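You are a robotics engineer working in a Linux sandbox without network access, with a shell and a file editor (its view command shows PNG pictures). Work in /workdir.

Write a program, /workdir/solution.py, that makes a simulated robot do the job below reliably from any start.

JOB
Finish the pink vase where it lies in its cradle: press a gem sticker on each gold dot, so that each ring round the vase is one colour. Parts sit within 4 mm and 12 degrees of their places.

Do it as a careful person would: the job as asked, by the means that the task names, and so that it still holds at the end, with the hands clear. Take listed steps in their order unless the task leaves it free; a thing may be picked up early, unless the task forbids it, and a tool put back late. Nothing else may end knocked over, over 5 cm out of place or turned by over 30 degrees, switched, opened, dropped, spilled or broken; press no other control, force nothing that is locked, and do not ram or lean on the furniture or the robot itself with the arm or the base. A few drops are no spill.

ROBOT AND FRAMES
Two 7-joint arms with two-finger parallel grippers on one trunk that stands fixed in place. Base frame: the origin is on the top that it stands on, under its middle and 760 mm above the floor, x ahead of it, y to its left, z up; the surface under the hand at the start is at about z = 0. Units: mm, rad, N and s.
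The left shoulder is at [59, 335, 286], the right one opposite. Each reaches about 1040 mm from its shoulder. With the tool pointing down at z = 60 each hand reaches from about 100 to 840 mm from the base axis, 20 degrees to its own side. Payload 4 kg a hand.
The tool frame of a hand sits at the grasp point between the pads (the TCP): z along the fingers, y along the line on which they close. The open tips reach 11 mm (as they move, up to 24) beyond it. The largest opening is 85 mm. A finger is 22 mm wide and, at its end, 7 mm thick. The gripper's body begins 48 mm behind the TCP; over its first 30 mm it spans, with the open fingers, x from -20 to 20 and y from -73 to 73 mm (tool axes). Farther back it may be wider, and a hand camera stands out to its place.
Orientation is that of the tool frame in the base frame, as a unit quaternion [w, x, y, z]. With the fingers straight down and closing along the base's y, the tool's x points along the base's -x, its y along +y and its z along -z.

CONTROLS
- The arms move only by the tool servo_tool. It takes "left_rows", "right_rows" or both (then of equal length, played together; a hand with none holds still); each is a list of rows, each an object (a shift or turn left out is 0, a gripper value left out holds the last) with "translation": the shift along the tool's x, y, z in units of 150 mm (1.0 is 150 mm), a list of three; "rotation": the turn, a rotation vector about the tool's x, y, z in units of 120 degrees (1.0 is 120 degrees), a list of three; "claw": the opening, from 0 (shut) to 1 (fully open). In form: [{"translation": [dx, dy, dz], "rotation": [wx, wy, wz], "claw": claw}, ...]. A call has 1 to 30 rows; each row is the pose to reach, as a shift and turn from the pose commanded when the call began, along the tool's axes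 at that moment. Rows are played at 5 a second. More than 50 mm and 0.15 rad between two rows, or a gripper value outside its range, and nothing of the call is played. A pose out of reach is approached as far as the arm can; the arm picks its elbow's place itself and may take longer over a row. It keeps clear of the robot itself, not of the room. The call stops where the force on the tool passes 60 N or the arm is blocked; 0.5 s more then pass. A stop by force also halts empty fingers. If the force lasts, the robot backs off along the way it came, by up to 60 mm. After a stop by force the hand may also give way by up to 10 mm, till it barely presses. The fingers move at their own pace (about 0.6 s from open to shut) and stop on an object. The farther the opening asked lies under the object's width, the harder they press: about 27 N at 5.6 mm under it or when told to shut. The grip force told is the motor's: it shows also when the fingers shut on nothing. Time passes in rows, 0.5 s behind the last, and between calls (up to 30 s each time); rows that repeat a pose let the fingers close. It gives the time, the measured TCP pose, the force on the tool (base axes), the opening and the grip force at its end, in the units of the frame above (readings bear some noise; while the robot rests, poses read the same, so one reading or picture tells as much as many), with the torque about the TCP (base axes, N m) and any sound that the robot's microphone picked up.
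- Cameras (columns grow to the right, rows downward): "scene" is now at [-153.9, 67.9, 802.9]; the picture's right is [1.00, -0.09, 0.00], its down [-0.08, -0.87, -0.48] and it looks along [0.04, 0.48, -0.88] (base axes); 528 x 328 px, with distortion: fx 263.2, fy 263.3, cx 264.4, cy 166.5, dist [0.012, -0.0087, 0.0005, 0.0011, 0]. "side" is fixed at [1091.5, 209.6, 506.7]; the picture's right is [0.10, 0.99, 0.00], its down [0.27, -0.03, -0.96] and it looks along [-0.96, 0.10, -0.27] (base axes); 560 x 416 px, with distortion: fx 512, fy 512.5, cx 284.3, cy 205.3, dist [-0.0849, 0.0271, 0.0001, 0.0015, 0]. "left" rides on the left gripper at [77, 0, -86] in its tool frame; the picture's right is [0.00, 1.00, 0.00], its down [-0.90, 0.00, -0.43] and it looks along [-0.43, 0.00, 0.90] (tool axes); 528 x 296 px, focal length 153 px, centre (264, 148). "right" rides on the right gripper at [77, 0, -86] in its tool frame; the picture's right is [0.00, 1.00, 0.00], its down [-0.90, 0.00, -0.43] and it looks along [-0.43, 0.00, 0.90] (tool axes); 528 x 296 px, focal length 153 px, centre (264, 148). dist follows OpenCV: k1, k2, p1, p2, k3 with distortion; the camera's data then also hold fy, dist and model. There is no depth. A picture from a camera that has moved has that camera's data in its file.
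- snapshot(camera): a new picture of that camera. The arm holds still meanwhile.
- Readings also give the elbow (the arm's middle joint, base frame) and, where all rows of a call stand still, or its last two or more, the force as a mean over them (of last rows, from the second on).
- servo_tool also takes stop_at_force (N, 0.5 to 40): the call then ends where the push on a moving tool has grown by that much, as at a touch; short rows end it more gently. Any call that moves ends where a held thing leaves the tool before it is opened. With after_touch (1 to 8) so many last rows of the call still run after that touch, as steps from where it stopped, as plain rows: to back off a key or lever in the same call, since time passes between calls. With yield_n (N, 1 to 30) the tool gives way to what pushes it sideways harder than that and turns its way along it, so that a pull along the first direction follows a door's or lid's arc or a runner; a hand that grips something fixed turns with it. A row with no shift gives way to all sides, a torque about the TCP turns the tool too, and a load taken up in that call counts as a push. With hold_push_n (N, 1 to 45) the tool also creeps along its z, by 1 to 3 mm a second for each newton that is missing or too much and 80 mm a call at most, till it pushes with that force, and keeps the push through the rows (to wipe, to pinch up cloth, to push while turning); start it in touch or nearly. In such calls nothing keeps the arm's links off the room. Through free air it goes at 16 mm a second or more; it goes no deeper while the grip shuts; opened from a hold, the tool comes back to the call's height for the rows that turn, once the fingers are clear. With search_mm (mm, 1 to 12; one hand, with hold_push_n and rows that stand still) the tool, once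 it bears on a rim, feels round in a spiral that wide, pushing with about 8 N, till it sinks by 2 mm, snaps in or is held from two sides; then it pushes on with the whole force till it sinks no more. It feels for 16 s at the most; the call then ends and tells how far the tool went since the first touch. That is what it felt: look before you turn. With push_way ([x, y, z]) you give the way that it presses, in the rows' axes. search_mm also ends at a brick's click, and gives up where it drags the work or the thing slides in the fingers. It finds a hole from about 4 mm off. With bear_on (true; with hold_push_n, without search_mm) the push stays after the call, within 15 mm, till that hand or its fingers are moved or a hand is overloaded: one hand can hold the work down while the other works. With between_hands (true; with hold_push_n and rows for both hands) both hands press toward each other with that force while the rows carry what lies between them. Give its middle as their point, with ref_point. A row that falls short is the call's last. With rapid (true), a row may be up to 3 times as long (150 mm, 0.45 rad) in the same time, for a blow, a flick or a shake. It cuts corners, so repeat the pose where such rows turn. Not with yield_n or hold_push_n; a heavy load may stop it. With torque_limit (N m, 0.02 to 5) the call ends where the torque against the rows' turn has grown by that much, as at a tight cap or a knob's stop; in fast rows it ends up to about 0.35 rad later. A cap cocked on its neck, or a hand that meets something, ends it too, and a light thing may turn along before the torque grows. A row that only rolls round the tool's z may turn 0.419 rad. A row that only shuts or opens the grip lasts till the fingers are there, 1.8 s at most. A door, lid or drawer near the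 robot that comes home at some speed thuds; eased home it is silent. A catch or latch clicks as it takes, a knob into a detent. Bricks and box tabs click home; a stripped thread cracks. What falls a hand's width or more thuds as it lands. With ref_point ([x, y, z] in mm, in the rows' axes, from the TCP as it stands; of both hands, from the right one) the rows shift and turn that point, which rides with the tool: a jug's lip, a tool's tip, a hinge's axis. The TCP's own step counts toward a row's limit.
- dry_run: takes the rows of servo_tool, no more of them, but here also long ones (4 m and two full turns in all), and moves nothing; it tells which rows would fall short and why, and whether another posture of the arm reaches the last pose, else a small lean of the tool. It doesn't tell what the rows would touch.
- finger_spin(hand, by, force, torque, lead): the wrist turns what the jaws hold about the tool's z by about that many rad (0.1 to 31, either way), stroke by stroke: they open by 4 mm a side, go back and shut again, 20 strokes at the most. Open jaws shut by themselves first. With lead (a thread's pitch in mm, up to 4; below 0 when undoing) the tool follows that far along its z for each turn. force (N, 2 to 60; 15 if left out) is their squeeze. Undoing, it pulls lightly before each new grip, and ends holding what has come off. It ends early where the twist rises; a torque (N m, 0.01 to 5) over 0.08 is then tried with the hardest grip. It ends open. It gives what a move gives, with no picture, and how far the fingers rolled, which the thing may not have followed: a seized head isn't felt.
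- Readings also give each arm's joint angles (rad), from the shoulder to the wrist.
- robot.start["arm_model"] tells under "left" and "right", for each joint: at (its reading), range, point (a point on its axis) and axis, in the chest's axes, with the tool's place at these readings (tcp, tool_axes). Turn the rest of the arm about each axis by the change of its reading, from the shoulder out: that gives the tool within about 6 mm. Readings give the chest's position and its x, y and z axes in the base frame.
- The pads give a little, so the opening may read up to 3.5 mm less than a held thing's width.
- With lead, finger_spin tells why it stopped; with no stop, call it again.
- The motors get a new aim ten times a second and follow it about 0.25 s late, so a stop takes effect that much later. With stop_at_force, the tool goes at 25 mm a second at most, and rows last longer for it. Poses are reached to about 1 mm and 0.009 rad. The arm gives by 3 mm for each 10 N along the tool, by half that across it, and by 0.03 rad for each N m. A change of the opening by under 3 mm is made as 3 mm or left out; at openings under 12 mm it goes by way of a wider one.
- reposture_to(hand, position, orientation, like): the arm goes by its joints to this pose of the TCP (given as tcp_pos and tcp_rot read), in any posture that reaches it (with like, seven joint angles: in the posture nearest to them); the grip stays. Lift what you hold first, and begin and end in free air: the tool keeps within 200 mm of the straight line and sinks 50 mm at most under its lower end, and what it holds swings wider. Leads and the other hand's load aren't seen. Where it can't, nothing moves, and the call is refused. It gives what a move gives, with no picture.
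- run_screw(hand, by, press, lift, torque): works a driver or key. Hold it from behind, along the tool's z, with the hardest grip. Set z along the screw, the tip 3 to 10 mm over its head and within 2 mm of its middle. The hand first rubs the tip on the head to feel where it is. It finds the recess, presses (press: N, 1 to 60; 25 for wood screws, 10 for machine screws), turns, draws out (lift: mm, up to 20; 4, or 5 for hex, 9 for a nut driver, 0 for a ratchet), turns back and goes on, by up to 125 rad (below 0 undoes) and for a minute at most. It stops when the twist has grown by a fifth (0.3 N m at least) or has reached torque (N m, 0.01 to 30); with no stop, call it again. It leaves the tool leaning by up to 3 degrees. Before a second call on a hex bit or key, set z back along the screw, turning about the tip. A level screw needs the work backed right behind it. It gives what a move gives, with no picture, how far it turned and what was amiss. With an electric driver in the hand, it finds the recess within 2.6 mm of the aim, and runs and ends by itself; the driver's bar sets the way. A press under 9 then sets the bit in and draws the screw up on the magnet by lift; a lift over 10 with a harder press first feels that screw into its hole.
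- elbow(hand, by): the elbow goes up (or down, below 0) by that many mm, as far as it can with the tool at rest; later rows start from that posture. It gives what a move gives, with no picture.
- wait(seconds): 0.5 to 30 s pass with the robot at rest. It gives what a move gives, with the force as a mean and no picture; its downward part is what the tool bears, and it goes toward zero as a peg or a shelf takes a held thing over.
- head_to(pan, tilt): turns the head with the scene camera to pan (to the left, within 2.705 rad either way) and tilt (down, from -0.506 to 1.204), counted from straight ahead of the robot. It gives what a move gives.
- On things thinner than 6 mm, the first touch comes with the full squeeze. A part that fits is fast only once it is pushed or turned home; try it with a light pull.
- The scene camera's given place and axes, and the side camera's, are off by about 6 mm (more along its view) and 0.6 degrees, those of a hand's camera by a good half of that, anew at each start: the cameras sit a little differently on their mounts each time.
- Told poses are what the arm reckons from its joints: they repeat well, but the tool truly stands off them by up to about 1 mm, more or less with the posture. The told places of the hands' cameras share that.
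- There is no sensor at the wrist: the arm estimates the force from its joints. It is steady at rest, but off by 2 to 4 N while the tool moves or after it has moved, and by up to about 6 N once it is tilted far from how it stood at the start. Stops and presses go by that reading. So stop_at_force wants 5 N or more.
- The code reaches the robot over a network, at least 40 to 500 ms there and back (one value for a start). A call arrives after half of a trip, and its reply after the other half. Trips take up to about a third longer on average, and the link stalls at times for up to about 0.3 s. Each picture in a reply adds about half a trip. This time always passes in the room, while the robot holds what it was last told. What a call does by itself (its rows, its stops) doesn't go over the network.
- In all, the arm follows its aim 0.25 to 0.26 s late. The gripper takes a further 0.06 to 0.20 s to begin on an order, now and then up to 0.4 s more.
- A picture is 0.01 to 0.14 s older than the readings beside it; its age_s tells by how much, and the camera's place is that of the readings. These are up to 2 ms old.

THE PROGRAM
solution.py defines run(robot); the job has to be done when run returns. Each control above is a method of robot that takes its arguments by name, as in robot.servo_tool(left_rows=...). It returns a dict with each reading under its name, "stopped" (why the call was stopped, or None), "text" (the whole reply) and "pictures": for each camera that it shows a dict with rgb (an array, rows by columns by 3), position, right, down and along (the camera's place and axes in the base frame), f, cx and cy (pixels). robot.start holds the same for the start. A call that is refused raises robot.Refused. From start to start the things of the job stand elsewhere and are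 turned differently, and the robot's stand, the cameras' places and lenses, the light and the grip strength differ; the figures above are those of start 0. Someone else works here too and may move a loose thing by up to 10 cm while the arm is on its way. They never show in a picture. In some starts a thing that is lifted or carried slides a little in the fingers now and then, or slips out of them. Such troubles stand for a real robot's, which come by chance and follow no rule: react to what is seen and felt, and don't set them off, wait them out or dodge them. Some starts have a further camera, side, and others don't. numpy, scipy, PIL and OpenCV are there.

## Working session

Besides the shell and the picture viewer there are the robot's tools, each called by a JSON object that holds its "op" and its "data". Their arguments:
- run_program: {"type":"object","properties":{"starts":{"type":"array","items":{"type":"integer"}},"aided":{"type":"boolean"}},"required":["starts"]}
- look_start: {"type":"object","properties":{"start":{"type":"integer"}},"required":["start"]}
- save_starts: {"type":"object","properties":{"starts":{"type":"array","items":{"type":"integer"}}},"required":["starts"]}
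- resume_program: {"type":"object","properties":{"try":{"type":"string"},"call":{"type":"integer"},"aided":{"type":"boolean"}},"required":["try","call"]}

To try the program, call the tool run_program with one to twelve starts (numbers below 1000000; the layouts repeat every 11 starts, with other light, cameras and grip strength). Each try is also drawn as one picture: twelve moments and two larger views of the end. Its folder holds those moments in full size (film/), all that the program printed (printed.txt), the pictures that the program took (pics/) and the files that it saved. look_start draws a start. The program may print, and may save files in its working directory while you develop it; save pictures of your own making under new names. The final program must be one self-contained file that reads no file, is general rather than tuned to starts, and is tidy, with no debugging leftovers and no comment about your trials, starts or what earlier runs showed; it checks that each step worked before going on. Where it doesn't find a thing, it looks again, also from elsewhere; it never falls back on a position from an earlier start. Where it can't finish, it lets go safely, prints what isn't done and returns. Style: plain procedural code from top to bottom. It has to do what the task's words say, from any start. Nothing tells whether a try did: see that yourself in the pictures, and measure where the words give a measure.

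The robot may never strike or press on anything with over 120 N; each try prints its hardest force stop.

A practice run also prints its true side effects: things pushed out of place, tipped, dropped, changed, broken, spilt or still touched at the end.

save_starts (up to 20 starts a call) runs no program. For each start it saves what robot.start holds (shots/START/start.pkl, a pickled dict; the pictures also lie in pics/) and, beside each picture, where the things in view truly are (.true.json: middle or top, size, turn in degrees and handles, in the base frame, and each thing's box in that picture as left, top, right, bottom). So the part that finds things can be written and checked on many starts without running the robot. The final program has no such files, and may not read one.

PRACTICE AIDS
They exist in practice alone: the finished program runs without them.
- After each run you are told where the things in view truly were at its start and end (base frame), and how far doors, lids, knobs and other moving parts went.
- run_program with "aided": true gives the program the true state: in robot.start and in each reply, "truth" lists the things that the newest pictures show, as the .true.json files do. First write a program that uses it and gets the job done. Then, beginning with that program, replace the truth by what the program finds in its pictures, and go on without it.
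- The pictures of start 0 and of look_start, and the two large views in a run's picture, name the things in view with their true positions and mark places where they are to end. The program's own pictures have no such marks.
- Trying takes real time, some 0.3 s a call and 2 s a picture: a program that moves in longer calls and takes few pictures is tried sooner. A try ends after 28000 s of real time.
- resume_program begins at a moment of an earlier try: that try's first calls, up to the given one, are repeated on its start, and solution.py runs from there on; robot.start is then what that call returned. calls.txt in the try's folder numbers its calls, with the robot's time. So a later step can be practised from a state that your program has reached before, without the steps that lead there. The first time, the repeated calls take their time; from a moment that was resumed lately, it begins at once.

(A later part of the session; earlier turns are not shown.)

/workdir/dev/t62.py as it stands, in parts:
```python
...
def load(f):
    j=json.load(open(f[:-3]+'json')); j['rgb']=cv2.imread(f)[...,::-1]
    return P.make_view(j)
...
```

{"op": "run_program", "data": {"starts": [987654,5005,5006,5007,5008,5009,5010,5011,5012,5013,5014,5015], "aided": false}}

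```text
start 987654: the program ran to its end; ended at 801 s after 445 calls; force stops 0; side effects: none; picture: runs/042_start987654/film.png
truly, at the start (base frame, mm): gem sticker middle [101.0, -705.0, 14.0], turned 89.0 degrees; gem sticker middle [55.0, -197.0, 14.0], turned 71.0 degrees; gem sticker middle [100.0, -755.0, 14.0], turned 89.0 degrees; gem sticker middle [71.0, -150.0, 14.0], turned 71.0 degrees; gem sticker middle [7.0, -703.0, 14.0], turned 89.0 degrees; gem sticker middle [10.0, -181.0, 14.0], turned 71.0 degrees; gem sticker middle [6.0, -753.0, 14.0], turned 89.0 degrees; gem sticker middle [99.0, -212.0, 14.0], turned 71.0 degrees; gem sticker middle [115.0, -165.0, 14.0], turned 71.0 degrees; gem sticker middle [53.0, -754.0, 14.0], turned 89.0 degrees; gem sticker middle [54.0, -704.0, 14.0], turned 89.0 degrees
truly, at the end (base frame, mm): gem sticker middle [34.0, -575.0, 108.0], turned 76.0 degrees; gem sticker middle [-4.0, -458.0, 108.0], turned -77.0 degrees; gem sticker middle [-4.0, -482.0, 107.0], turned 75.0 degrees; gem sticker middle [-3.0, -505.0, 108.0], turned -63.0 degrees; gem sticker middle [-4.0, -527.0, 108.0], turned 101.0 degrees; gem sticker middle [-3.0, -552.0, 108.0], turned -168.0 degrees; gem sticker middle [-3.0, -434.0, 108.0], turned 103.0 degrees; gem sticker middle [-3.0, -576.0, 108.0], turned -95.0 degrees; gem sticker middle [33.0, -551.0, 108.0], turned -89.0 degrees; gem sticker middle [33.0, -528.0, 108.0], turned 89.0 degrees; gem sticker middle [33.0, -503.0, 108.0], turned 87.0 degrees; pink vase middle [15.0, -505.0, 60.0], turned 90.0 degrees; sticker tile middle [53.0, -729.0, 5.0], turned 89.0 degrees; marbled cradle middle [15.0, -505.0, 22.0], turned 90.0 degrees
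truly, parts that move: tripod leg turns from 0 (shut) to 62 (open) degrees: -0 at the start, -0 to -0 on the way, -0 at the end; tripod leg turns from 0 (shut) to 62 (open) degrees: -0 at the start, -0 to -0 on the way, -0 at the end; tripod leg turns from 0 (shut) to 62 (open) degrees: -0 at the start, -0 to -0 on the way, -0 at the end; tripod leg turns from 0 (shut) to 62 (open) degrees: -0 at the start, -0 to -0 on the way, -0 at the end
Done: each gold dot has its gem.

start 5005: the program ran to its end; ended at 807 s after 470 calls; force stops 0; side effects: none; picture: runs/042_start5005/film.png
truly, at the start (base frame, mm): gem sticker middle [5.0, 717.0, 14.0], turned -98.0 degrees; gem sticker middle [54.0, 210.0, 14.0], turned -65.0 degrees; gem sticker middle [12.0, 766.0, 14.0], turned -98.0 degrees; gem sticker middle [75.0, 164.0, 14.0], turned -65.0 degrees; gem sticker middle [98.0, 704.0, 14.0], turned -98.0 degrees; gem sticker middle [97.0, 229.0, 14.0], turned -65.0 degrees; gem sticker middle [105.0, 754.0, 14.0], turned -98.0 degrees; gem sticker middle [11.0, 190.0, 14.0], turned -65.0 degrees; gem sticker middle [32.0, 144.0, 14.0], turned -65.0 degrees; gem sticker middle [58.0, 760.0, 14.0], turned -98.0 degrees; gem sticker middle [52.0, 710.0, 14.0], turned -98.0 degrees; table tripod middle [264.0, 84.0, 67.0], turned 8.0 degrees; tripod leg middle [336.0, 94.0, 26.0], turned to -0.0 degrees (shut 0.0, open 62.0); loaded glue stick middle [728.0, 385.0, 207.0], slid to 0.0 (shut 0.0, open 95.0); medium vase middle [429.0, 388.0, 96.0], turned -90.0 degrees; tripod leg middle [237.0, 18.0, 26.0], turned to -0.0 degrees (shut 0.0, open 62.0)
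truly, at the end (base frame, mm): gem sticker middle [104.0, 433.0, 108.0], turned -104.0 degrees; gem sticker middle [104.0, 552.0, 108.0], turned 80.0 degrees; gem sticker middle [104.0, 481.0, 108.0], turned -104.0 degrees; gem sticker middle [67.0, 504.0, 108.0], turned 76.0 degrees; gem sticker middle [104.0, 528.0, 107.0], turned -93.0 degrees; gem sticker middle [103.0, 457.0, 108.0], turned 103.0 degrees; gem sticker middle [67.0, 575.0, 108.0], turned -93.0 degrees; gem sticker middle [104.0, 575.0, 108.0], turned 164.0 degrees; gem sticker middle [67.0, 552.0, 108.0], turned 70.0 degrees; gem sticker middle [67.0, 528.0, 108.0], turned -104.0 degrees; gem sticker middle [104.0, 506.0, 108.0], turned -105.0 degrees; pink vase middle [85.0, 505.0, 60.0], turned -90.0 degrees; polishing cloth middle [278.0, 683.0, 1.0], its own corners [[171.0, 780.0, 1.0], [179.0, 582.0, 1.0], [378.0, 590.0, 1.0], [370.0, 787.0, 1.0]], 100% lying open; marbled cradle middle [85.0, 505.0, 22.0], turned -90.0 degrees; sticker tile middle [56.0, 735.0, 5.0], turned -98.0 degrees; medium vase middle [429.0, 388.0, 96.0], turned -90.0 degrees
truly, parts that move: tripod leg turns from 0 (shut) to 62 (open) degrees: -0 at the start, -0 to -0 on the way, -0 at the end; loaded glue stick slides from 0 (shut) to 95 (open) mm: 0 at the start, 0 to 0 on the way, 0 at the end; tripod leg turns from 0 (shut) to 62 (open) degrees: -0 at the start, -0 to -0 on the way, -0 at the end; glue gun trigger turns from 0 (shut) to 20 (open) degrees: -0 at the start, -0 to -0 on the way, -0 at the end; tripod leg turns from 0 (shut) to 62 (open) degrees: -0 at the start, -0 to -0 on the way, -0 at the end; tripod leg turns from 0 (shut) to 62 (open) degrees: -0 at the start, -0 to -0 on the way, -0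 at the end
Done: each gold dot has its gem.

start 5006: the program ran to its end; ended at 735 s after 498 calls; force stops 0; side effects: none; picture: runs/042_start5006/film.png
truly, at the start (base frame, mm): gem sticker middle [134.0, -706.0, 14.0], turned 85.0 degrees; gem sticker middle [62.0, -189.0, 14.0], turned 124.0 degrees; gem sticker middle [130.0, -756.0, 14.0], turned 85.0 degrees; gem sticker middle [34.0, -147.0, 14.0], turned 124.0 degrees; gem sticker middle [40.0, -698.0, 14.0], turned 85.0 degrees; gem sticker middle [22.0, -215.0, 14.0], turned 124.0 degrees; gem sticker middle [36.0, -748.0, 14.0], turned 85.0 degrees; gem sticker middle [101.0, -163.0, 14.0], turned 124.0 degrees; gem sticker middle [73.0, -121.0, 14.0], turned 124.0 degrees; gem sticker middle [83.0, -752.0, 14.0], turned 85.0 degrees; gem sticker middle [87.0, -702.0, 14.0], turned 85.0 degrees
truly, at the end (base frame, mm): gem sticker middle [34.0, -576.0, 108.0], turned 76.0 degrees; gem sticker middle [-3.0, -458.0, 108.0], turned -16.0 degrees; gem sticker middle [-3.0, -528.0, 108.0], turned 76.0 degrees; gem sticker middle [33.0, -505.0, 108.0], turned -16.0 degrees; gem sticker middle [34.0, -529.0, 108.0], turned 88.0 degrees; gem sticker middle [33.0, -551.0, 108.0], turned -104.0 degrees; gem sticker middle [-3.0, -576.0, 108.0], turned 87.0 degrees; gem sticker middle [-3.0, -434.0, 108.0], turned -29.0 degrees; gem sticker middle [-3.0, -552.0, 108.0], turned -15.0 degrees; gem sticker middle [-3.0, -481.0, 108.0], turned 76.0 degrees; gem sticker middle [-3.0, -506.0, 108.0], turned 78.0 degrees; pink vase middle [15.0, -505.0, 60.0], turned 90.0 degrees; sticker tile middle [86.0, -727.0, 5.0], turned 85.0 degrees; marbled cradle middle [15.0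, -505.0, 22.0], turned 90.0 degrees
truly, parts that move: tripod leg turns from 0 (shut) to 62 (open) degrees: -0 at the start, -0 to -0 on the way, -0 at the end; tripod leg turns from 0 (shut) to 62 (open) degrees: -0 at the start, -0 to -0 on the way, -0 at the end; tripod leg turns from 0 (shut) to 62 (open) degrees: -0 at the start, -0 to -0 on the way, -0 at the end; tripod leg turns from 0 (shut) to 62 (open) degrees: -0 at the start, -0 to -0 on the way, -0 at the end
Done: each gold dot has its gem.

start 5007: the program ran to its end; ended at 736 s after 490 calls; force stops 0; side effects: none; picture: runs/042_start5007/film.png
truly, at the start (base frame, mm): gem sticker middle [-9.0, 710.0, 14.0], turned -88.0 degrees; gem sticker middle [79.0, 197.0, 14.0], turned -85.0 degrees; gem sticker middle [-11.0, 760.0, 14.0], turned -88.0 degrees; gem sticker middle [83.0, 147.0, 14.0], turned -85.0 degrees; gem sticker middle [85.0, 714.0, 14.0], turned -88.0 degrees; gem sticker middle [125.0, 201.0, 14.0], turned -85.0 degrees; gem sticker middle [83.0, 763.0, 14.0], turned -88.0 degrees; gem sticker middle [32.0, 193.0, 14.0], turned -85.0 degrees; gem sticker middle [36.0, 144.0, 14.0], turned -85.0 degrees; gem sticker middle [36.0, 762.0, 14.0], turned -88.0 degrees; gem sticker middle [38.0, 712.0, 14.0], turned -88.0 degrees; table tripod middle [264.0, 84.0, 67.0], turned 8.0 degrees; tripod leg middle [336.0, 94.0, 26.0], turned to -0.0 degrees (shut 0.0, open 62.0); tripod leg middle [237.0, 18.0, 26.0], turned to -0.0 degrees (shut 0.0, open 62.0); tripod leg middle [221.0, 141.0, 26.0], turned to -0.0 degrees (shut 0.0, open 62.0); tall vase middle [394.0, 297.0, 113.0], turned -90.0 degrees
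truly, at the end (base frame, mm): gem sticker middle [104.0, 576.0, 107.0], turned -104.0 degrees; gem sticker middle [104.0, 457.0, 108.0], turned 76.0 degrees; gem sticker middle [103.0, 481.0, 108.0], turned -103.0 degrees; gem sticker middle [67.0, 504.0, 108.0], turned 57.0 degrees; gem sticker middle [67.0, 528.0, 108.0], turned -77.0 degrees; gem sticker middle [104.0, 551.0, 108.0], turned 75.0 degrees; gem sticker middle [67.0, 575.0, 108.0], turned -76.0 degrees; gem sticker middle [104.0, 434.0, 108.0], turned 151.0 degrees; gem sticker middle [67.0, 552.0, 108.0], turned 48.0 degrees; gem sticker middle [104.0, 528.0, 108.0], turned -91.0 degrees; gem sticker middle [104.0, 505.0, 108.0], turned -92.0 degrees; pink vase middle [85.0, 505.0, 60.0], turned -90.0 degrees; polishing cloth middle [278.0, 683.0, 1.0], its own corners [[171.0, 780.0, 1.0], [179.0, 582.0, 1.0], [378.0, 590.0, 1.0], [370.0, 787.0, 1.0]], 100% lying open; marbled cradle middle [85.0, 505.0, 22.0], turned -90.0 degrees; sticker tile middle [37.0, 737.0, 5.0], turned -88.0 degrees; medium vase middle [429.0, 388.0, 96.0], turned -90.0 degrees
truly, parts that move: tripod leg turns from 0 (shut) to 62 (open) degrees: -0 at the start, -0 to -0 on the way, -0 at the end; tripod leg turns from 0 (shut) to 62 (open) degrees: -0 at the start, -0 to -0 on the way, -0 at the end; tripod leg turns from 0 (shut) to 62 (open) degrees: -0 at the start, -0 to -0 on the way, -0 at the end; loaded glue stick slides from 0 (shut) to 95 (open) mm: 0 at the start, 0 to 0 on the way, 0 at the end; tripod leg turns from 0 (shut) to 62 (open) degrees: -0 at the start, -0 to -0 on the way, -0 at the end
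Done: each gold dot has its gem.

start 5008: the program ran to its end; ended at 776 s after 474 calls; force stops 0; side effects: none; picture: runs/042_start5008/film.png
truly, at the start (base frame, mm): gem sticker middle [33.0, 725.0, 14.0], turned -99.0 degrees; gem sticker middle [48.0, 189.0, 14.0], turned -53.0 degrees; gem sticker middle [41.0, 774.0, 14.0], turned -99.0 degrees; gem sticker middle [78.0, 149.0, 14.0], turned -53.0 degrees; gem sticker middle [126.0, 710.0, 14.0], turned -99.0 degrees; gem sticker middle [85.0, 217.0, 14.0], turned -53.0 degrees; gem sticker middle [134.0, 759.0, 14.0], turned -99.0 degrees; gem sticker middle [10.0, 160.0, 14.0], turned -53.0 degrees; gem sticker middle [40.0, 120.0, 14.0], turned -53.0 degrees; gem sticker middle [88.0, 767.0, 14.0], turned -99.0 degrees; gem sticker middle [80.0, 717.0, 14.0], turned -99.0 degrees; table tripod middle [264.0, 84.0, 67.0], turned 8.0 degrees; medium vase middle [429.0, 388.0, 96.0], turned -90.0 degrees; tripod leg middle [336.0, 94.0, 26.0], turned to -0.0 degrees (shut 0.0, open 62.0); tall vase middle [394.0, 297.0, 113.0], turned -90.0 degrees; tripod leg middle [237.0, 18.0, 26.0], turned to -0.0 degrees (shut 0.0, open 62.0)
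truly, at the end (base frame, mm): gem sticker middle [103.0, 436.0, 108.0], turned -105.0 degrees; gem sticker middle [103.0, 551.0, 108.0], turned 84.0 degrees; gem sticker middle [67.0, 528.0, 108.0], turned -103.0 degrees; gem sticker middle [103.0, 505.0, 108.0], turned 93.0 degrees; gem sticker middle [105.0, 480.0, 107.0], turned -90.0 degrees; gem sticker middle [103.0, 456.0, 108.0], turned 104.0 degrees; gem sticker middle [104.0, 575.0, 108.0], turned -90.0 degrees; gem sticker middle [67.0, 574.0, 108.0], turned -161.0 degrees; gem sticker middle [67.0, 551.0, 108.0], turned 58.0 degrees; gem sticker middle [104.0, 528.0, 108.0], turned -102.0 degrees; gem sticker middle [66.0, 504.0, 108.0], turned -101.0 degrees; pink vase middle [85.0, 505.0, 60.0], turned -90.0 degrees; polishing cloth middle [278.0, 683.0, 1.0], its own corners [[171.0, 780.0, 1.0], [179.0, 582.0, 1.0], [378.0, 590.0, 1.0], [370.0, 787.0, 1.0]], 100% lying open; marbled cradle middle [85.0, 505.0, 22.0], turned -90.0 degrees; sticker tile middle [84.0, 742.0, 5.0], turned -99.0 degrees; medium vase middle [429.0, 388.0, 96.0], turned -90.0 degrees
truly, parts that move: tripod leg turns from 0 (shut) to 62 (open) degrees: -0 at the start, -0 to -0 on the way, -0 at the end; tripod leg turns from 0 (shut) to 62 (open) degrees: -0 at the start, -0 to -0 on the way, -0 at the end; tripod leg turns from 0 (shut) to 62 (open) degrees: -0 at the start, -0 to -0 on the way, -0 at the end; loaded glue stick slides from 0 (shut) to 95 (open) mm: 0 at the start, 0 to 0 on the way, 0 at the end; wire stand turns from 0 (shut) to 100 (open) degrees: -0 at the start, -0 to -0 on the way, -0 at the end; tripod leg turns from 0 (shut) to 62 (open) degrees: -0 at the start, -0 to -0 on the way, -0 at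 the end
Done: each gold dot has its gem.

start 5009: the program ran to its end; ended at 682 s after 476 calls; force stops 0; side effects: none; picture: runs/042_start5009/film.png
truly, at the start (base frame, mm): gem sticker middle [147.0, -706.0, 14.0], turned 86.0 degrees; gem sticker middle [64.0, -212.0, 14.0], turned 96.0 degrees; gem sticker middle [144.0, -756.0, 14.0], turned 86.0 degrees; gem sticker middle [59.0, -163.0, 14.0], turned 96.0 degrees; gem sticker middle [54.0, -699.0, 14.0], turned 86.0 degrees; gem sticker middle [17.0, -217.0, 14.0], turned 96.0 degrees; gem sticker middle [50.0, -748.0, 14.0], turned 86.0 degrees; gem sticker middle [111.0, -207.0, 14.0], turned 96.0 degrees; gem sticker middle [106.0, -158.0, 14.0], turned 96.0 degrees; gem sticker middle [97.0, -752.0, 14.0], turned 86.0 degrees; gem sticker middle [101.0, -702.0, 14.0], turned 86.0 degrees
truly, at the end (base frame, mm): gem sticker middle [-3.0, -435.0, 108.0], turned 76.0 degrees; gem sticker middle [-3.0, -550.0, 108.0], turned -47.0 degrees; gem sticker middle [-2.0, -528.0, 108.0], turned 76.0 degrees; gem sticker middle [34.0, -505.0, 108.0], turned -47.0 degrees; gem sticker middle [33.0, -528.0, 108.0], turned 83.0 degrees; gem sticker middle [-3.0, -458.0, 108.0], turned -133.0 degrees; gem sticker middle [-3.0, -576.0, 108.0], turned 83.0 degrees; gem sticker middle [34.0, -576.0, 108.0], turned -76.0 degrees; gem sticker middle [33.0, -553.0, 108.0], turned -47.0 degrees; gem sticker middle [-3.0, -482.0, 108.0], turned 76.0 degrees; gem sticker middle [-3.0, -506.0, 108.0], turned 76.0 degrees; pink vase middle [15.0, -505.0, 60.0], turned 90.0 degrees; sticker tile middle [99.0, -727.0, 5.0], turned 86.0 degrees; marbled cradle middle [15.0, -505.0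, 22.0], turned 90.0 degrees
truly, parts that move: tripod leg turns from 0 (shut) to 62 (open) degrees: -0 at the start, -0 to -0 on the way, -0 at the end; tripod leg turns from 0 (shut) to 62 (open) degrees: -0 at the start, -0 to -0 on the way, -0 at the end; tripod leg turns from 0 (shut) to 62 (open) degrees: -0 at the start, -0 to -0 on the way, -0 at the end
Done: each gold dot has its gem.

start 5010: the program ran to its end; ended at 858 s after 473 calls; force stops 0; side effects: none; picture: runs/042_start5010/film.png
truly, at the start (base frame, mm): gem sticker middle [147.0, -719.0, 14.0], turned 90.0 degrees; gem sticker middle [37.0, -212.0, 14.0], turned 69.0 degrees; gem sticker middle [147.0, -769.0, 14.0], turned 90.0 degrees; gem sticker middle [55.0, -166.0, 14.0], turned 69.0 degrees; gem sticker middle [53.0, -719.0, 14.0], turned 90.0 degrees; gem sticker middle [-6.0, -196.0, 14.0], turned 69.0 degrees; gem sticker middle [53.0, -769.0, 14.0], turned 90.0 degrees; gem sticker middle [81.0, -229.0, 14.0], turned 69.0 degrees; gem sticker middle [99.0, -182.0, 14.0], turned 69.0 degrees; gem sticker middle [100.0, -769.0, 14.0], turned 90.0 degrees; gem sticker middle [100.0, -719.0, 14.0], turned 90.0 degrees
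truly, at the end (base frame, mm): gem sticker middle [-3.0, -575.0, 108.0], turned 76.0 degrees; gem sticker middle [-3.0, -552.0, 108.0], turned -76.0 degrees; gem sticker middle [-3.0, -528.0, 108.0], turned 76.0 degrees; gem sticker middle [34.0, -504.0, 108.0], turned -76.0 degrees; gem sticker middle [33.0, -528.0, 108.0], turned 92.0 degrees; gem sticker middle [34.0, -551.0, 108.0], turned -162.0 degrees; gem sticker middle [33.0, -575.0, 108.0], turned 92.0 degrees; gem sticker middle [-3.0, -433.0, 108.0], turned -79.0 degrees; gem sticker middle [-3.0, -458.0, 108.0], turned -99.0 degrees; gem sticker middle [-3.0, -481.0, 108.0], turned 76.0 degrees; gem sticker middle [-3.0, -506.0, 108.0], turned 82.0 degrees; pink vase middle [15.0, -505.0, 60.0], turned 90.0 degrees; sticker tile middle [99.0, -744.0, 5.0], turned 90.0 degrees; marbled cradle middle [15.0, -505.0, 22.0], turned 90.0 degrees
truly, parts that move: tripod leg turns from 0 (shut) to 62 (open) degrees: -0 at the start, -0 to -0 on the way, -0 at the end; tripod leg turns from 0 (shut) to 62 (open) degrees: -0 at the start, -0 to -0 on the way, -0 at the end; tripod leg turns from 0 (shut) to 62 (open) degrees: -0 at the start, -0 to -0 on the way, -0 at the end; tripod leg turns from 0 (shut) to 62 (open) degrees: -0 at the start, -0 to -0 on the way, -0 at the end
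Done: each gold dot has its gem.

start 5011: the program ran to its end; ended at 786 s after 462 calls; force stops 0; side effects: none; picture: runs/042_start5011/film.png
truly, at the start (base frame, mm): gem sticker middle [20.0, 706.0, 14.0], turned -94.0 degrees; gem sticker middle [96.0, 220.0, 14.0], turned -102.0 degrees; gem sticker middle [23.0, 756.0, 14.0], turned -94.0 degrees; gem sticker middle [85.0, 171.0, 14.0], turned -102.0 degrees; gem sticker middle [113.0, 700.0, 14.0], turned -94.0 degrees; gem sticker middle [142.0, 210.0, 14.0], turned -102.0 degrees; gem sticker middle [117.0, 750.0, 14.0], turned -94.0 degrees; gem sticker middle [50.0, 230.0, 14.0], turned -102.0 degrees; gem sticker middle [39.0, 181.0, 14.0], turned -102.0 degrees; gem sticker middle [70.0, 753.0, 14.0], turned -94.0 degrees; gem sticker middle [66.0, 703.0, 14.0], turned -94.0 degrees; table tripod middle [264.0, 84.0, 67.0], turned 8.0 degrees; tripod leg middle [336.0, 94.0, 26.0], turned to -0.0 degrees (shut 0.0, open 62.0); tripod leg middle [237.0, 18.0, 26.0], turned to -0.0 degrees (shut 0.0, open 62.0); tripod leg middle [221.0, 141.0, 26.0], turned to -0.0 degrees (shut 0.0, open 62.0); medium vase middle [429.0, 388.0, 96.0], turned -90.0 degrees
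truly, at the end (base frame, mm): gem sticker middle [103.0, 435.0, 108.0], turned -104.0 degrees; gem sticker middle [104.0, 551.0, 108.0], turned 55.0 degrees; gem sticker middle [67.0, 528.0, 108.0], turned -104.0 degrees; gem sticker middle [103.0, 507.0, 108.0], turned 47.0 degrees; gem sticker middle [104.0, 481.0, 108.0], turned -84.0 degrees; gem sticker middle [67.0, 552.0, 108.0], turned 46.0 degrees; gem sticker middle [104.0, 575.0, 108.0], turned -84.0 degrees; gem sticker middle [66.0, 574.0, 107.0], turned 47.0 degrees; gem sticker middle [103.0, 458.0, 108.0], turned 141.0 degrees; gem sticker middle [103.0, 529.0, 108.0], turned -94.0 degrees; gem sticker middle [67.0, 505.0, 108.0], turned -95.0 degrees; pink vase middle [85.0, 505.0, 60.0], turned -90.0 degrees; polishing cloth middle [278.0, 683.0, 1.0], its own corners [[171.0, 780.0, 1.0], [179.0, 582.0, 1.0], [378.0, 590.0, 1.0], [370.0, 787.0, 1.0]], 100% lying open; marbled cradle middle [85.0, 505.0, 22.0], turned -90.0 degrees; sticker tile middle [67.0, 728.0, 5.0], turned -94.0 degrees; medium vase middle [429.0, 388.0, 96.0], turned -90.0 degrees
truly, parts that move: tripod leg turns from 0 (shut) to 62 (open) degrees: -0 at the start, -0 to -0 on the way, -0 at the end; tripod leg turns from 0 (shut) to 62 (open) degrees: -0 at the start, -0 to -0 on the way, -0 at the end; tripod leg turns from 0 (shut) to 62 (open) degrees: -0 at the start, -0 to -0 on the way, -0 at the end; loaded glue stick slides from 0 (shut) to 95 (open) mm: 0 at the start, 0 to 0 on the way, 0 at the end; tripod leg turns from 0 (shut) to 62 (open) degrees: -0 at the start, -0 to -0 on the way, -0 at the end; glue gun trigger turns from 0 (shut) to 20 (open) degrees: -0 at the start, -0 to -0 on the way, -0 at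 the end
Done: each gold dot has its gem.

start 5012: the program ran to its end; ended at 722 s after 500 calls; force stops 0; side effects: none; picture: runs/042_start5012/film.png
truly, at the start (base frame, mm): gem sticker middle [29.0, 708.0, 14.0], turned -96.0 degrees; gem sticker middle [46.0, 238.0, 14.0], turned -87.0 degrees; gem sticker middle [35.0, 757.0, 14.0], turned -96.0 degrees; gem sticker middle [48.0, 188.0, 14.0], turned -87.0 degrees; gem sticker middle [123.0, 697.0, 14.0], turned -96.0 degrees; gem sticker middle [93.0, 240.0, 14.0], turned -87.0 degrees; gem sticker middle [128.0, 747.0, 14.0], turned -96.0 degrees; gem sticker middle [-1.0, 235.0, 14.0], turned -87.0 degrees; gem sticker middle [1.0, 185.0, 14.0], turned -87.0 degrees; gem sticker middle [82.0, 752.0, 14.0], turned -96.0 degrees; gem sticker middle [76.0, 703.0, 14.0], turned -96.0 degrees; medium vase middle [429.0, 388.0, 96.0], turned -90.0 degrees; table tripod middle [264.0, 84.0, 67.0], turned 8.0 degrees; gem dish middle [455.0, 700.0, 12.0], turned -90.0 degrees; tall vase middle [394.0, 297.0, 113.0], turned -90.0 degrees; tripod leg middle [336.0, 94.0, 26.0], turned to -0.0 degrees (shut 0.0, open 62.0)
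truly, at the end (base frame, mm): gem sticker middle [67.0, 575.0, 108.0], turned -104.0 degrees; gem sticker middle [104.0, 457.0, 108.0], turned 141.0 degrees; gem sticker middle [104.0, 482.0, 108.0], turned -105.0 degrees; gem sticker middle [103.0, 505.0, 108.0], turned 47.0 degrees; gem sticker middle [103.0, 528.0, 108.0], turned -85.0 degrees; gem sticker middle [67.0, 551.0, 108.0], turned 76.0 degrees; gem sticker middle [104.0, 575.0, 108.0], turned -87.0 degrees; gem sticker middle [103.0, 435.0, 108.0], turned 132.0 degrees; gem sticker middle [104.0, 551.0, 108.0], turned 132.0 degrees; gem sticker middle [67.0, 527.0, 108.0], turned -104.0 degrees; gem sticker middle [67.0, 504.0, 108.0], turned -96.0 degrees; pink vase middle [85.0, 505.0, 60.0], turned -90.0 degrees; polishing cloth middle [278.0, 683.0, 1.0], its own corners [[171.0, 780.0, 1.0], [179.0, 582.0, 1.0], [378.0, 590.0, 1.0], [370.0, 787.0, 1.0]], 100% lying open; marbled cradle middle [85.0, 505.0, 22.0], turned -90.0 degrees; sticker tile middle [79.0, 727.0, 5.0], turned -96.0 degrees; medium vase middle [429.0, 388.0, 96.0], turned -90.0 degrees
truly, parts that move: tripod leg turns from 0 (shut) to 62 (open) degrees: -0 at the start, -0 to -0 on the way, -0 at the end; loaded glue stick slides from 0 (shut) to 95 (open) mm: 0 at the start, 0 to 0 on the way, 0 at the end; tripod leg turns from 0 (shut) to 62 (open) degrees: -0 at the start, -0 to -0 on the way, -0 at the end; tripod leg turns from 0 (shut) to 62 (open) degrees: -0 at the start, -0 to -0 on the way, -0 at the end; tripod leg turns from 0 (shut) to 62 (open) degrees: -0 at the start, -0 to -0 on the way, -0 at the end
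Done: each gold dot has its gem.

start 5013: the program ran to its end; ended at 829 s after 482 calls; force stops 0; side effects: none; picture: runs/042_start5013/film.png
truly, at the start (base frame, mm): gem sticker middle [101.0, -705.0, 14.0], turned 89.0 degrees; gem sticker middle [55.0, -197.0, 14.0], turned 71.0 degrees; gem sticker middle [100.0, -755.0, 14.0], turned 89.0 degrees; gem sticker middle [71.0, -150.0, 14.0], turned 71.0 degrees; gem sticker middle [7.0, -703.0, 14.0], turned 89.0 degrees; gem sticker middle [10.0, -181.0, 14.0], turned 71.0 degrees; gem sticker middle [6.0, -753.0, 14.0], turned 89.0 degrees; gem sticker middle [99.0, -212.0, 14.0], turned 71.0 degrees; gem sticker middle [115.0, -165.0, 14.0], turned 71.0 degrees; gem sticker middle [53.0, -754.0, 14.0], turned 89.0 degrees; gem sticker middle [54.0, -704.0, 14.0], turned 89.0 degrees
truly, at the end (base frame, mm): gem sticker middle [-3.0, -435.0, 108.0], turned 76.0 degrees; gem sticker middle [-3.0, -552.0, 108.0], turned -75.0 degrees; gem sticker middle [-3.0, -482.0, 108.0], turned 79.0 degrees; gem sticker middle [-3.0, -505.0, 108.0], turned -77.0 degrees; gem sticker middle [-3.0, -527.0, 108.0], turned 104.0 degrees; gem sticker middle [-4.0, -456.0, 108.0], turned -165.0 degrees; gem sticker middle [33.0, -575.0, 108.0], turned 103.0 degrees; gem sticker middle [-3.0, -576.0, 108.0], turned -103.0 degrees; gem sticker middle [33.0, -552.0, 108.0], turned -90.0 degrees; gem sticker middle [33.0, -529.0, 108.0], turned 73.0 degrees; gem sticker middle [34.0, -505.0, 108.0], turned 91.0 degrees; pink vase middle [15.0, -505.0, 60.0], turned 90.0 degrees; sticker tile middle [53.0, -729.0, 5.0], turned 89.0 degrees; marbled cradle middle [15.0, -505.0, 22.0],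 turned 90.0 degrees
truly, parts that move: tripod leg turns from 0 (shut) to 62 (open) degrees: -0 at the start, -0 to -0 on the way, -0 at the end; tripod leg turns from 0 (shut) to 62 (open) degrees: -0 at the start, -0 to -0 on the way, -0 at the end; tripod leg turns from 0 (shut) to 62 (open) degrees: -0 at the start, -0 to -0 on the way, -0 at the end; tripod leg turns from 0 (shut) to 62 (open) degrees: -0 at the start, -0 to -0 on the way, -0 at the end
Looking again: the arm was stopped: stopped in row 16 (right hand): the held thing left the tool; the commanded pose is now the measured one.
Done: each gold dot has its gem.

start 5014: the program ran to its end; ended at 665 s after 454 calls; force stops 0; side effects: none; picture: runs/042_start5014/film.png
truly, at the start (base frame, mm): gem sticker middle [123.0, -721.0, 14.0], turned 90.0 degrees; gem sticker middle [67.0, -196.0, 14.0], turned 61.0 degrees; gem sticker middle [124.0, -771.0, 14.0], turned 90.0 degrees; gem sticker middle [92.0, -153.0, 14.0], turned 61.0 degrees; gem sticker middle [29.0, -721.0, 14.0], turned 90.0 degrees; gem sticker middle [26.0, -173.0, 14.0], turned 61.0 degrees; gem sticker middle [30.0, -771.0, 14.0], turned 90.0 degrees; gem sticker middle [108.0, -219.0, 14.0], turned 61.0 degrees; gem sticker middle [133.0, -176.0, 14.0], turned 61.0 degrees; gem sticker middle [77.0, -771.0, 14.0], turned 90.0 degrees; gem sticker middle [76.0, -721.0, 14.0], turned 90.0 degrees
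truly, at the end (base frame, mm): gem sticker middle [-4.0, -575.0, 107.0], turned 77.0 degrees; gem sticker middle [-3.0, -551.0, 108.0], turned -85.0 degrees; gem sticker middle [-3.0, -528.0, 108.0], turned 76.0 degrees; gem sticker middle [33.0, -505.0, 108.0], turned -75.0 degrees; gem sticker middle [33.0, -529.0, 108.0], turned 98.0 degrees; gem sticker middle [-3.0, -458.0, 108.0], turned 164.0 degrees; gem sticker middle [-3.0, -435.0, 108.0], turned 96.0 degrees; gem sticker middle [34.0, -575.0, 108.0], turned -100.0 degrees; gem sticker middle [33.0, -552.0, 108.0], turned -95.0 degrees; gem sticker middle [-3.0, -481.0, 108.0], turned 62.0 degrees; gem sticker middle [-3.0, -507.0, 108.0], turned 86.0 degrees; pink vase middle [15.0, -505.0, 60.0], turned 90.0 degrees; sticker tile middle [76.0, -746.0, 5.0], turned 90.0 degrees; marbled cradle middle [15.0, -505.0, 22.0], turned 90.0 degrees
truly, parts that move: tripod leg turns from 0 (shut) to 62 (open) degrees: -0 at the start, -0 to -0 on the way, -0 at the end; tripod leg turns from 0 (shut) to 62 (open) degrees: -0 at the start, -0 to -0 on the way, -0 at the end; tripod leg turns from 0 (shut) to 62 (open) degrees: -0 at the start, -0 to -0 on the way, -0 at the end; tripod leg turns from 0 (shut) to 62 (open) degrees: -0 at the start, -0 to -0 on the way, -0 at the end
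Done: each gold dot has its gem.

start 5015: the program ran to its end; ended at 623 s after 442 calls; force stops 0; side effects: none; picture: runs/042_start5015/film.png
truly, at the start (base frame, mm): gem sticker middle [-14.0, 719.0, 14.0], turned -99.0 degrees; gem sticker middle [112.0, 212.0, 14.0], turned -121.0 degrees; gem sticker middle [-6.0, 769.0, 14.0], turned -99.0 degrees; gem sticker middle [86.0, 170.0, 14.0], turned -121.0 degrees; gem sticker middle [79.0, 705.0, 14.0], turned -99.0 degrees; gem sticker middle [152.0, 188.0, 14.0], turned -121.0 degrees; gem sticker middle [87.0, 754.0, 14.0], turned -99.0 degrees; gem sticker middle [72.0, 237.0, 14.0], turned -121.0 degrees; gem sticker middle [46.0, 194.0, 14.0], turned -121.0 degrees; gem sticker middle [41.0, 761.0, 14.0], turned -99.0 degrees; gem sticker middle [33.0, 712.0, 14.0], turned -99.0 degrees; medium vase middle [429.0, 388.0, 96.0], turned -90.0 degrees; table tripod middle [264.0, 84.0, 67.0], turned 8.0 degrees; tripod leg middle [336.0, 94.0, 26.0], turned to -0.0 degrees (shut 0.0, open 62.0); tall vase middle [394.0, 297.0, 113.0], turned -90.0 degrees; tripod leg middle [237.0, 18.0, 26.0], turned to -0.0 degrees (shut 0.0, open 62.0)
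truly, at the end (base frame, mm): gem sticker middle [103.0, 433.0, 108.0], turned -105.0 degrees; gem sticker middle [103.0, 550.0, 108.0], turned 41.0 degrees; gem sticker middle [104.0, 528.0, 108.0], turned -103.0 degrees; gem sticker middle [67.0, 505.0, 108.0], turned 42.0 degrees; gem sticker middle [67.0, 528.0, 108.0], turned -98.0 degrees; gem sticker middle [67.0, 551.0, 108.0], turned 25.0 degrees; gem sticker middle [67.0, 574.0, 108.0], turned -102.0 degrees; gem sticker middle [103.0, 575.0, 108.0], turned 44.0 degrees; gem sticker middle [104.0, 457.0, 108.0], turned 16.0 degrees; gem sticker middle [104.0, 482.0, 108.0], turned -104.0 degrees; gem sticker middle [103.0, 505.0, 108.0], turned -105.0 degrees; pink vase middle [85.0, 505.0, 60.0], turned -90.0 degrees; polishing cloth middle [278.0, 683.0, 1.0], its own corners [[171.0, 780.0, 1.0], [179.0, 582.0, 1.0], [378.0, 590.0, 1.0], [370.0, 787.0, 1.0]], 100% lying open; marbled cradle middle [85.0, 505.0, 22.0], turned -90.0 degrees; sticker tile middle [37.0, 737.0, 5.0], turned -99.0 degrees; medium vase middle [429.0, 388.0, 96.0], turned -90.0 degrees
truly, parts that move: tripod leg turns from 0 (shut) to 62 (open) degrees: -0 at the start, -0 to -0 on the way, -0 at the end; tripod leg turns from 0 (shut) to 62 (open) degrees: -0 at the start, -0 to -0 on the way, -0 at the end; loaded glue stick slides from 0 (shut) to 95 (open) mm: 0 at the start, 0 to 0 on the way, 0 at the end; tripod leg turns from 0 (shut) to 62 (open) degrees: -0 at the start, -0 to -0 on the way, -0 at the end; tripod leg turns from 0 (shut) to 62 (open) degrees: -0 at the start, -0 to -0 on the way, -0 at the end
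Done: each gold dot has its gem.
```

```bash
cd /workdir; cmp solution.py runs/042_start5013/solution.py && echo "same file as tested"; grep -nE "# dev|pickle|open\(|truth|start [0-9]|trial|TODO" solution.py; python - <<'E'
import glob,cv2,json,os,numpy as np
ims=[]
for s in [987654]+list(range(5005,5016)):
    fs=sorted(f for f in glob.glob(f'runs/042_start{s}/pics/*.png') if 'scene' not in f and 'side' not in f)
    im=cv2.imread(fs[-6])[20:200,184:344]
    im=cv2.resize(im,None,fx=1.4,fy=1.4,interpolation=cv2.INTER_CUBIC); cv2.putText(im,str(s),(3,16),0,.6,(0,255,255),2); ims.append(im)
cv2.imwrite('dev/z.png',np.vstack([np.hstack(ims[:6]),np.hstack(ims[6:])]))
F=sorted(glob.glob('runs/042_start5013/pics/*right.json')); Pz=[np.round(json.load(open(f))['position']).astype(int) for f in F]
k=[i for i,p in enumerate(Pz) if p[2]>370][2]
print([(os.path.basename(F[i])[:3],Pz[i].tolist()) for i in range(k-2,k+18)])
sel=[k-1,k+2,k+9,k+12]
cv2.imwrite('dev/z2.png',np.vstack([np.hstack([cv2.imread(F[i][:-4]+'png') for i in sel[j:j+2]]) for j in (0,2)]))
E
```

```text
same file as tested
1005:def press_and_open(arm, pose, normal, height):
1060:        press_and_open(arm, pose, normal, height)
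[('424', [75, -678, 211]), ('427', [133, -109, 115]), ('446', [-4, -575, 383]), ('448', [-5, -593, 343]), ('450', [13, -551, 343]), ('452', [77, -532, 303]), ('455', [-72, -556, 255]), ('457', [14, -585, 237]), ('459', [99, -553, 256]), ('461', [-50, -535, 303]), ('467', [257, -347, 221]), ('469', [258, -411, 232]), ('471', [213, -456, 221]), ('473', [271, -359, 98]), ('486', [-36, -690, 194]), ('502', [-22, -689, 160]), ('505', [-36, -689, 194]), ('511', [-7, -572, 384]), ('513', [-6, -594, 342]), ('515', [15, -552, 343])]
```

View /workdir/dev/z.png

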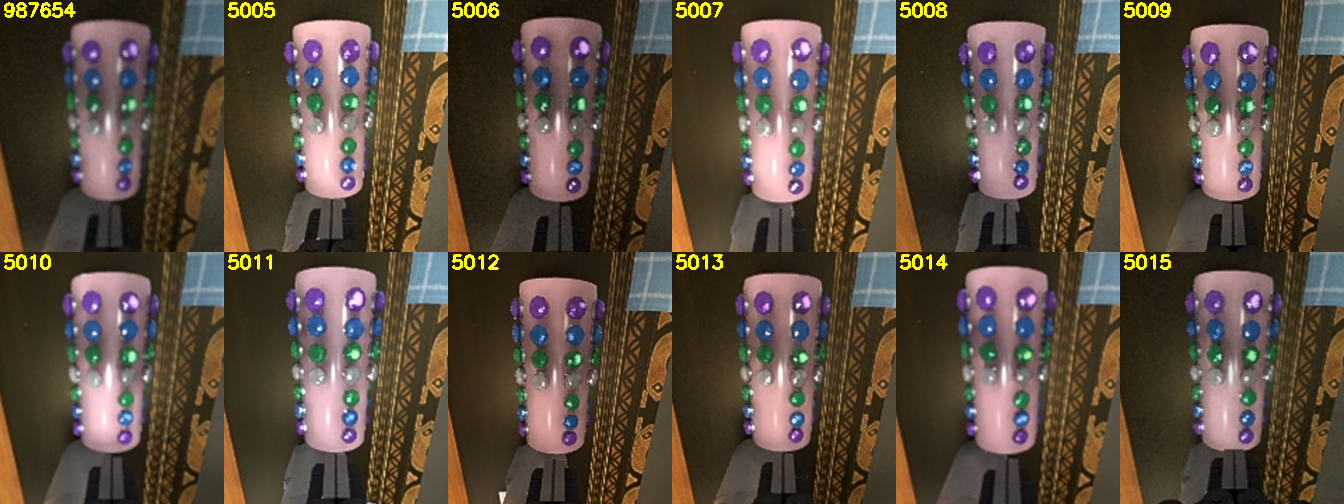

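View /workdir/dev/z2.png

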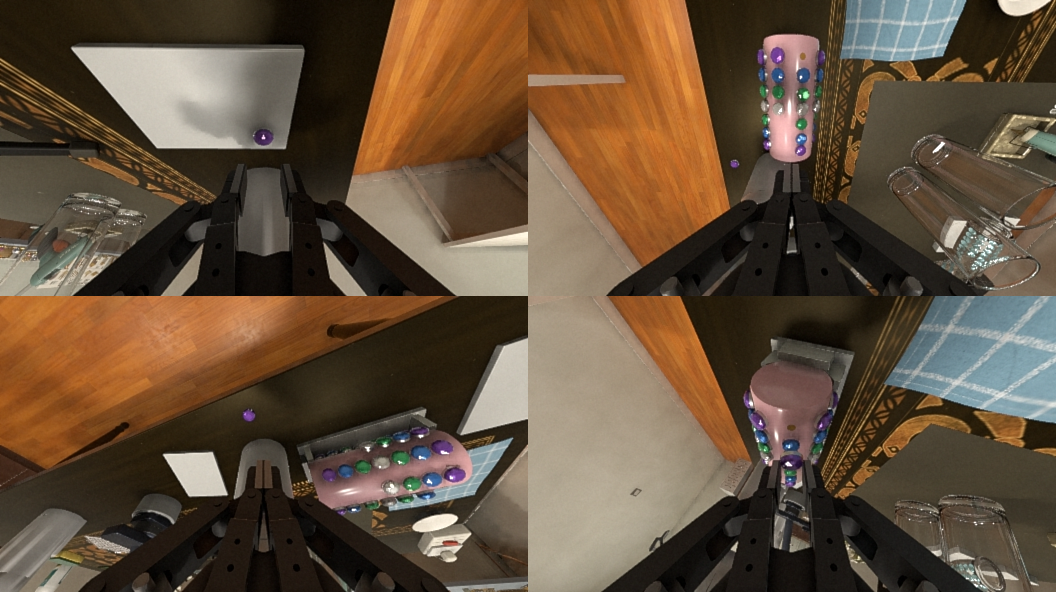

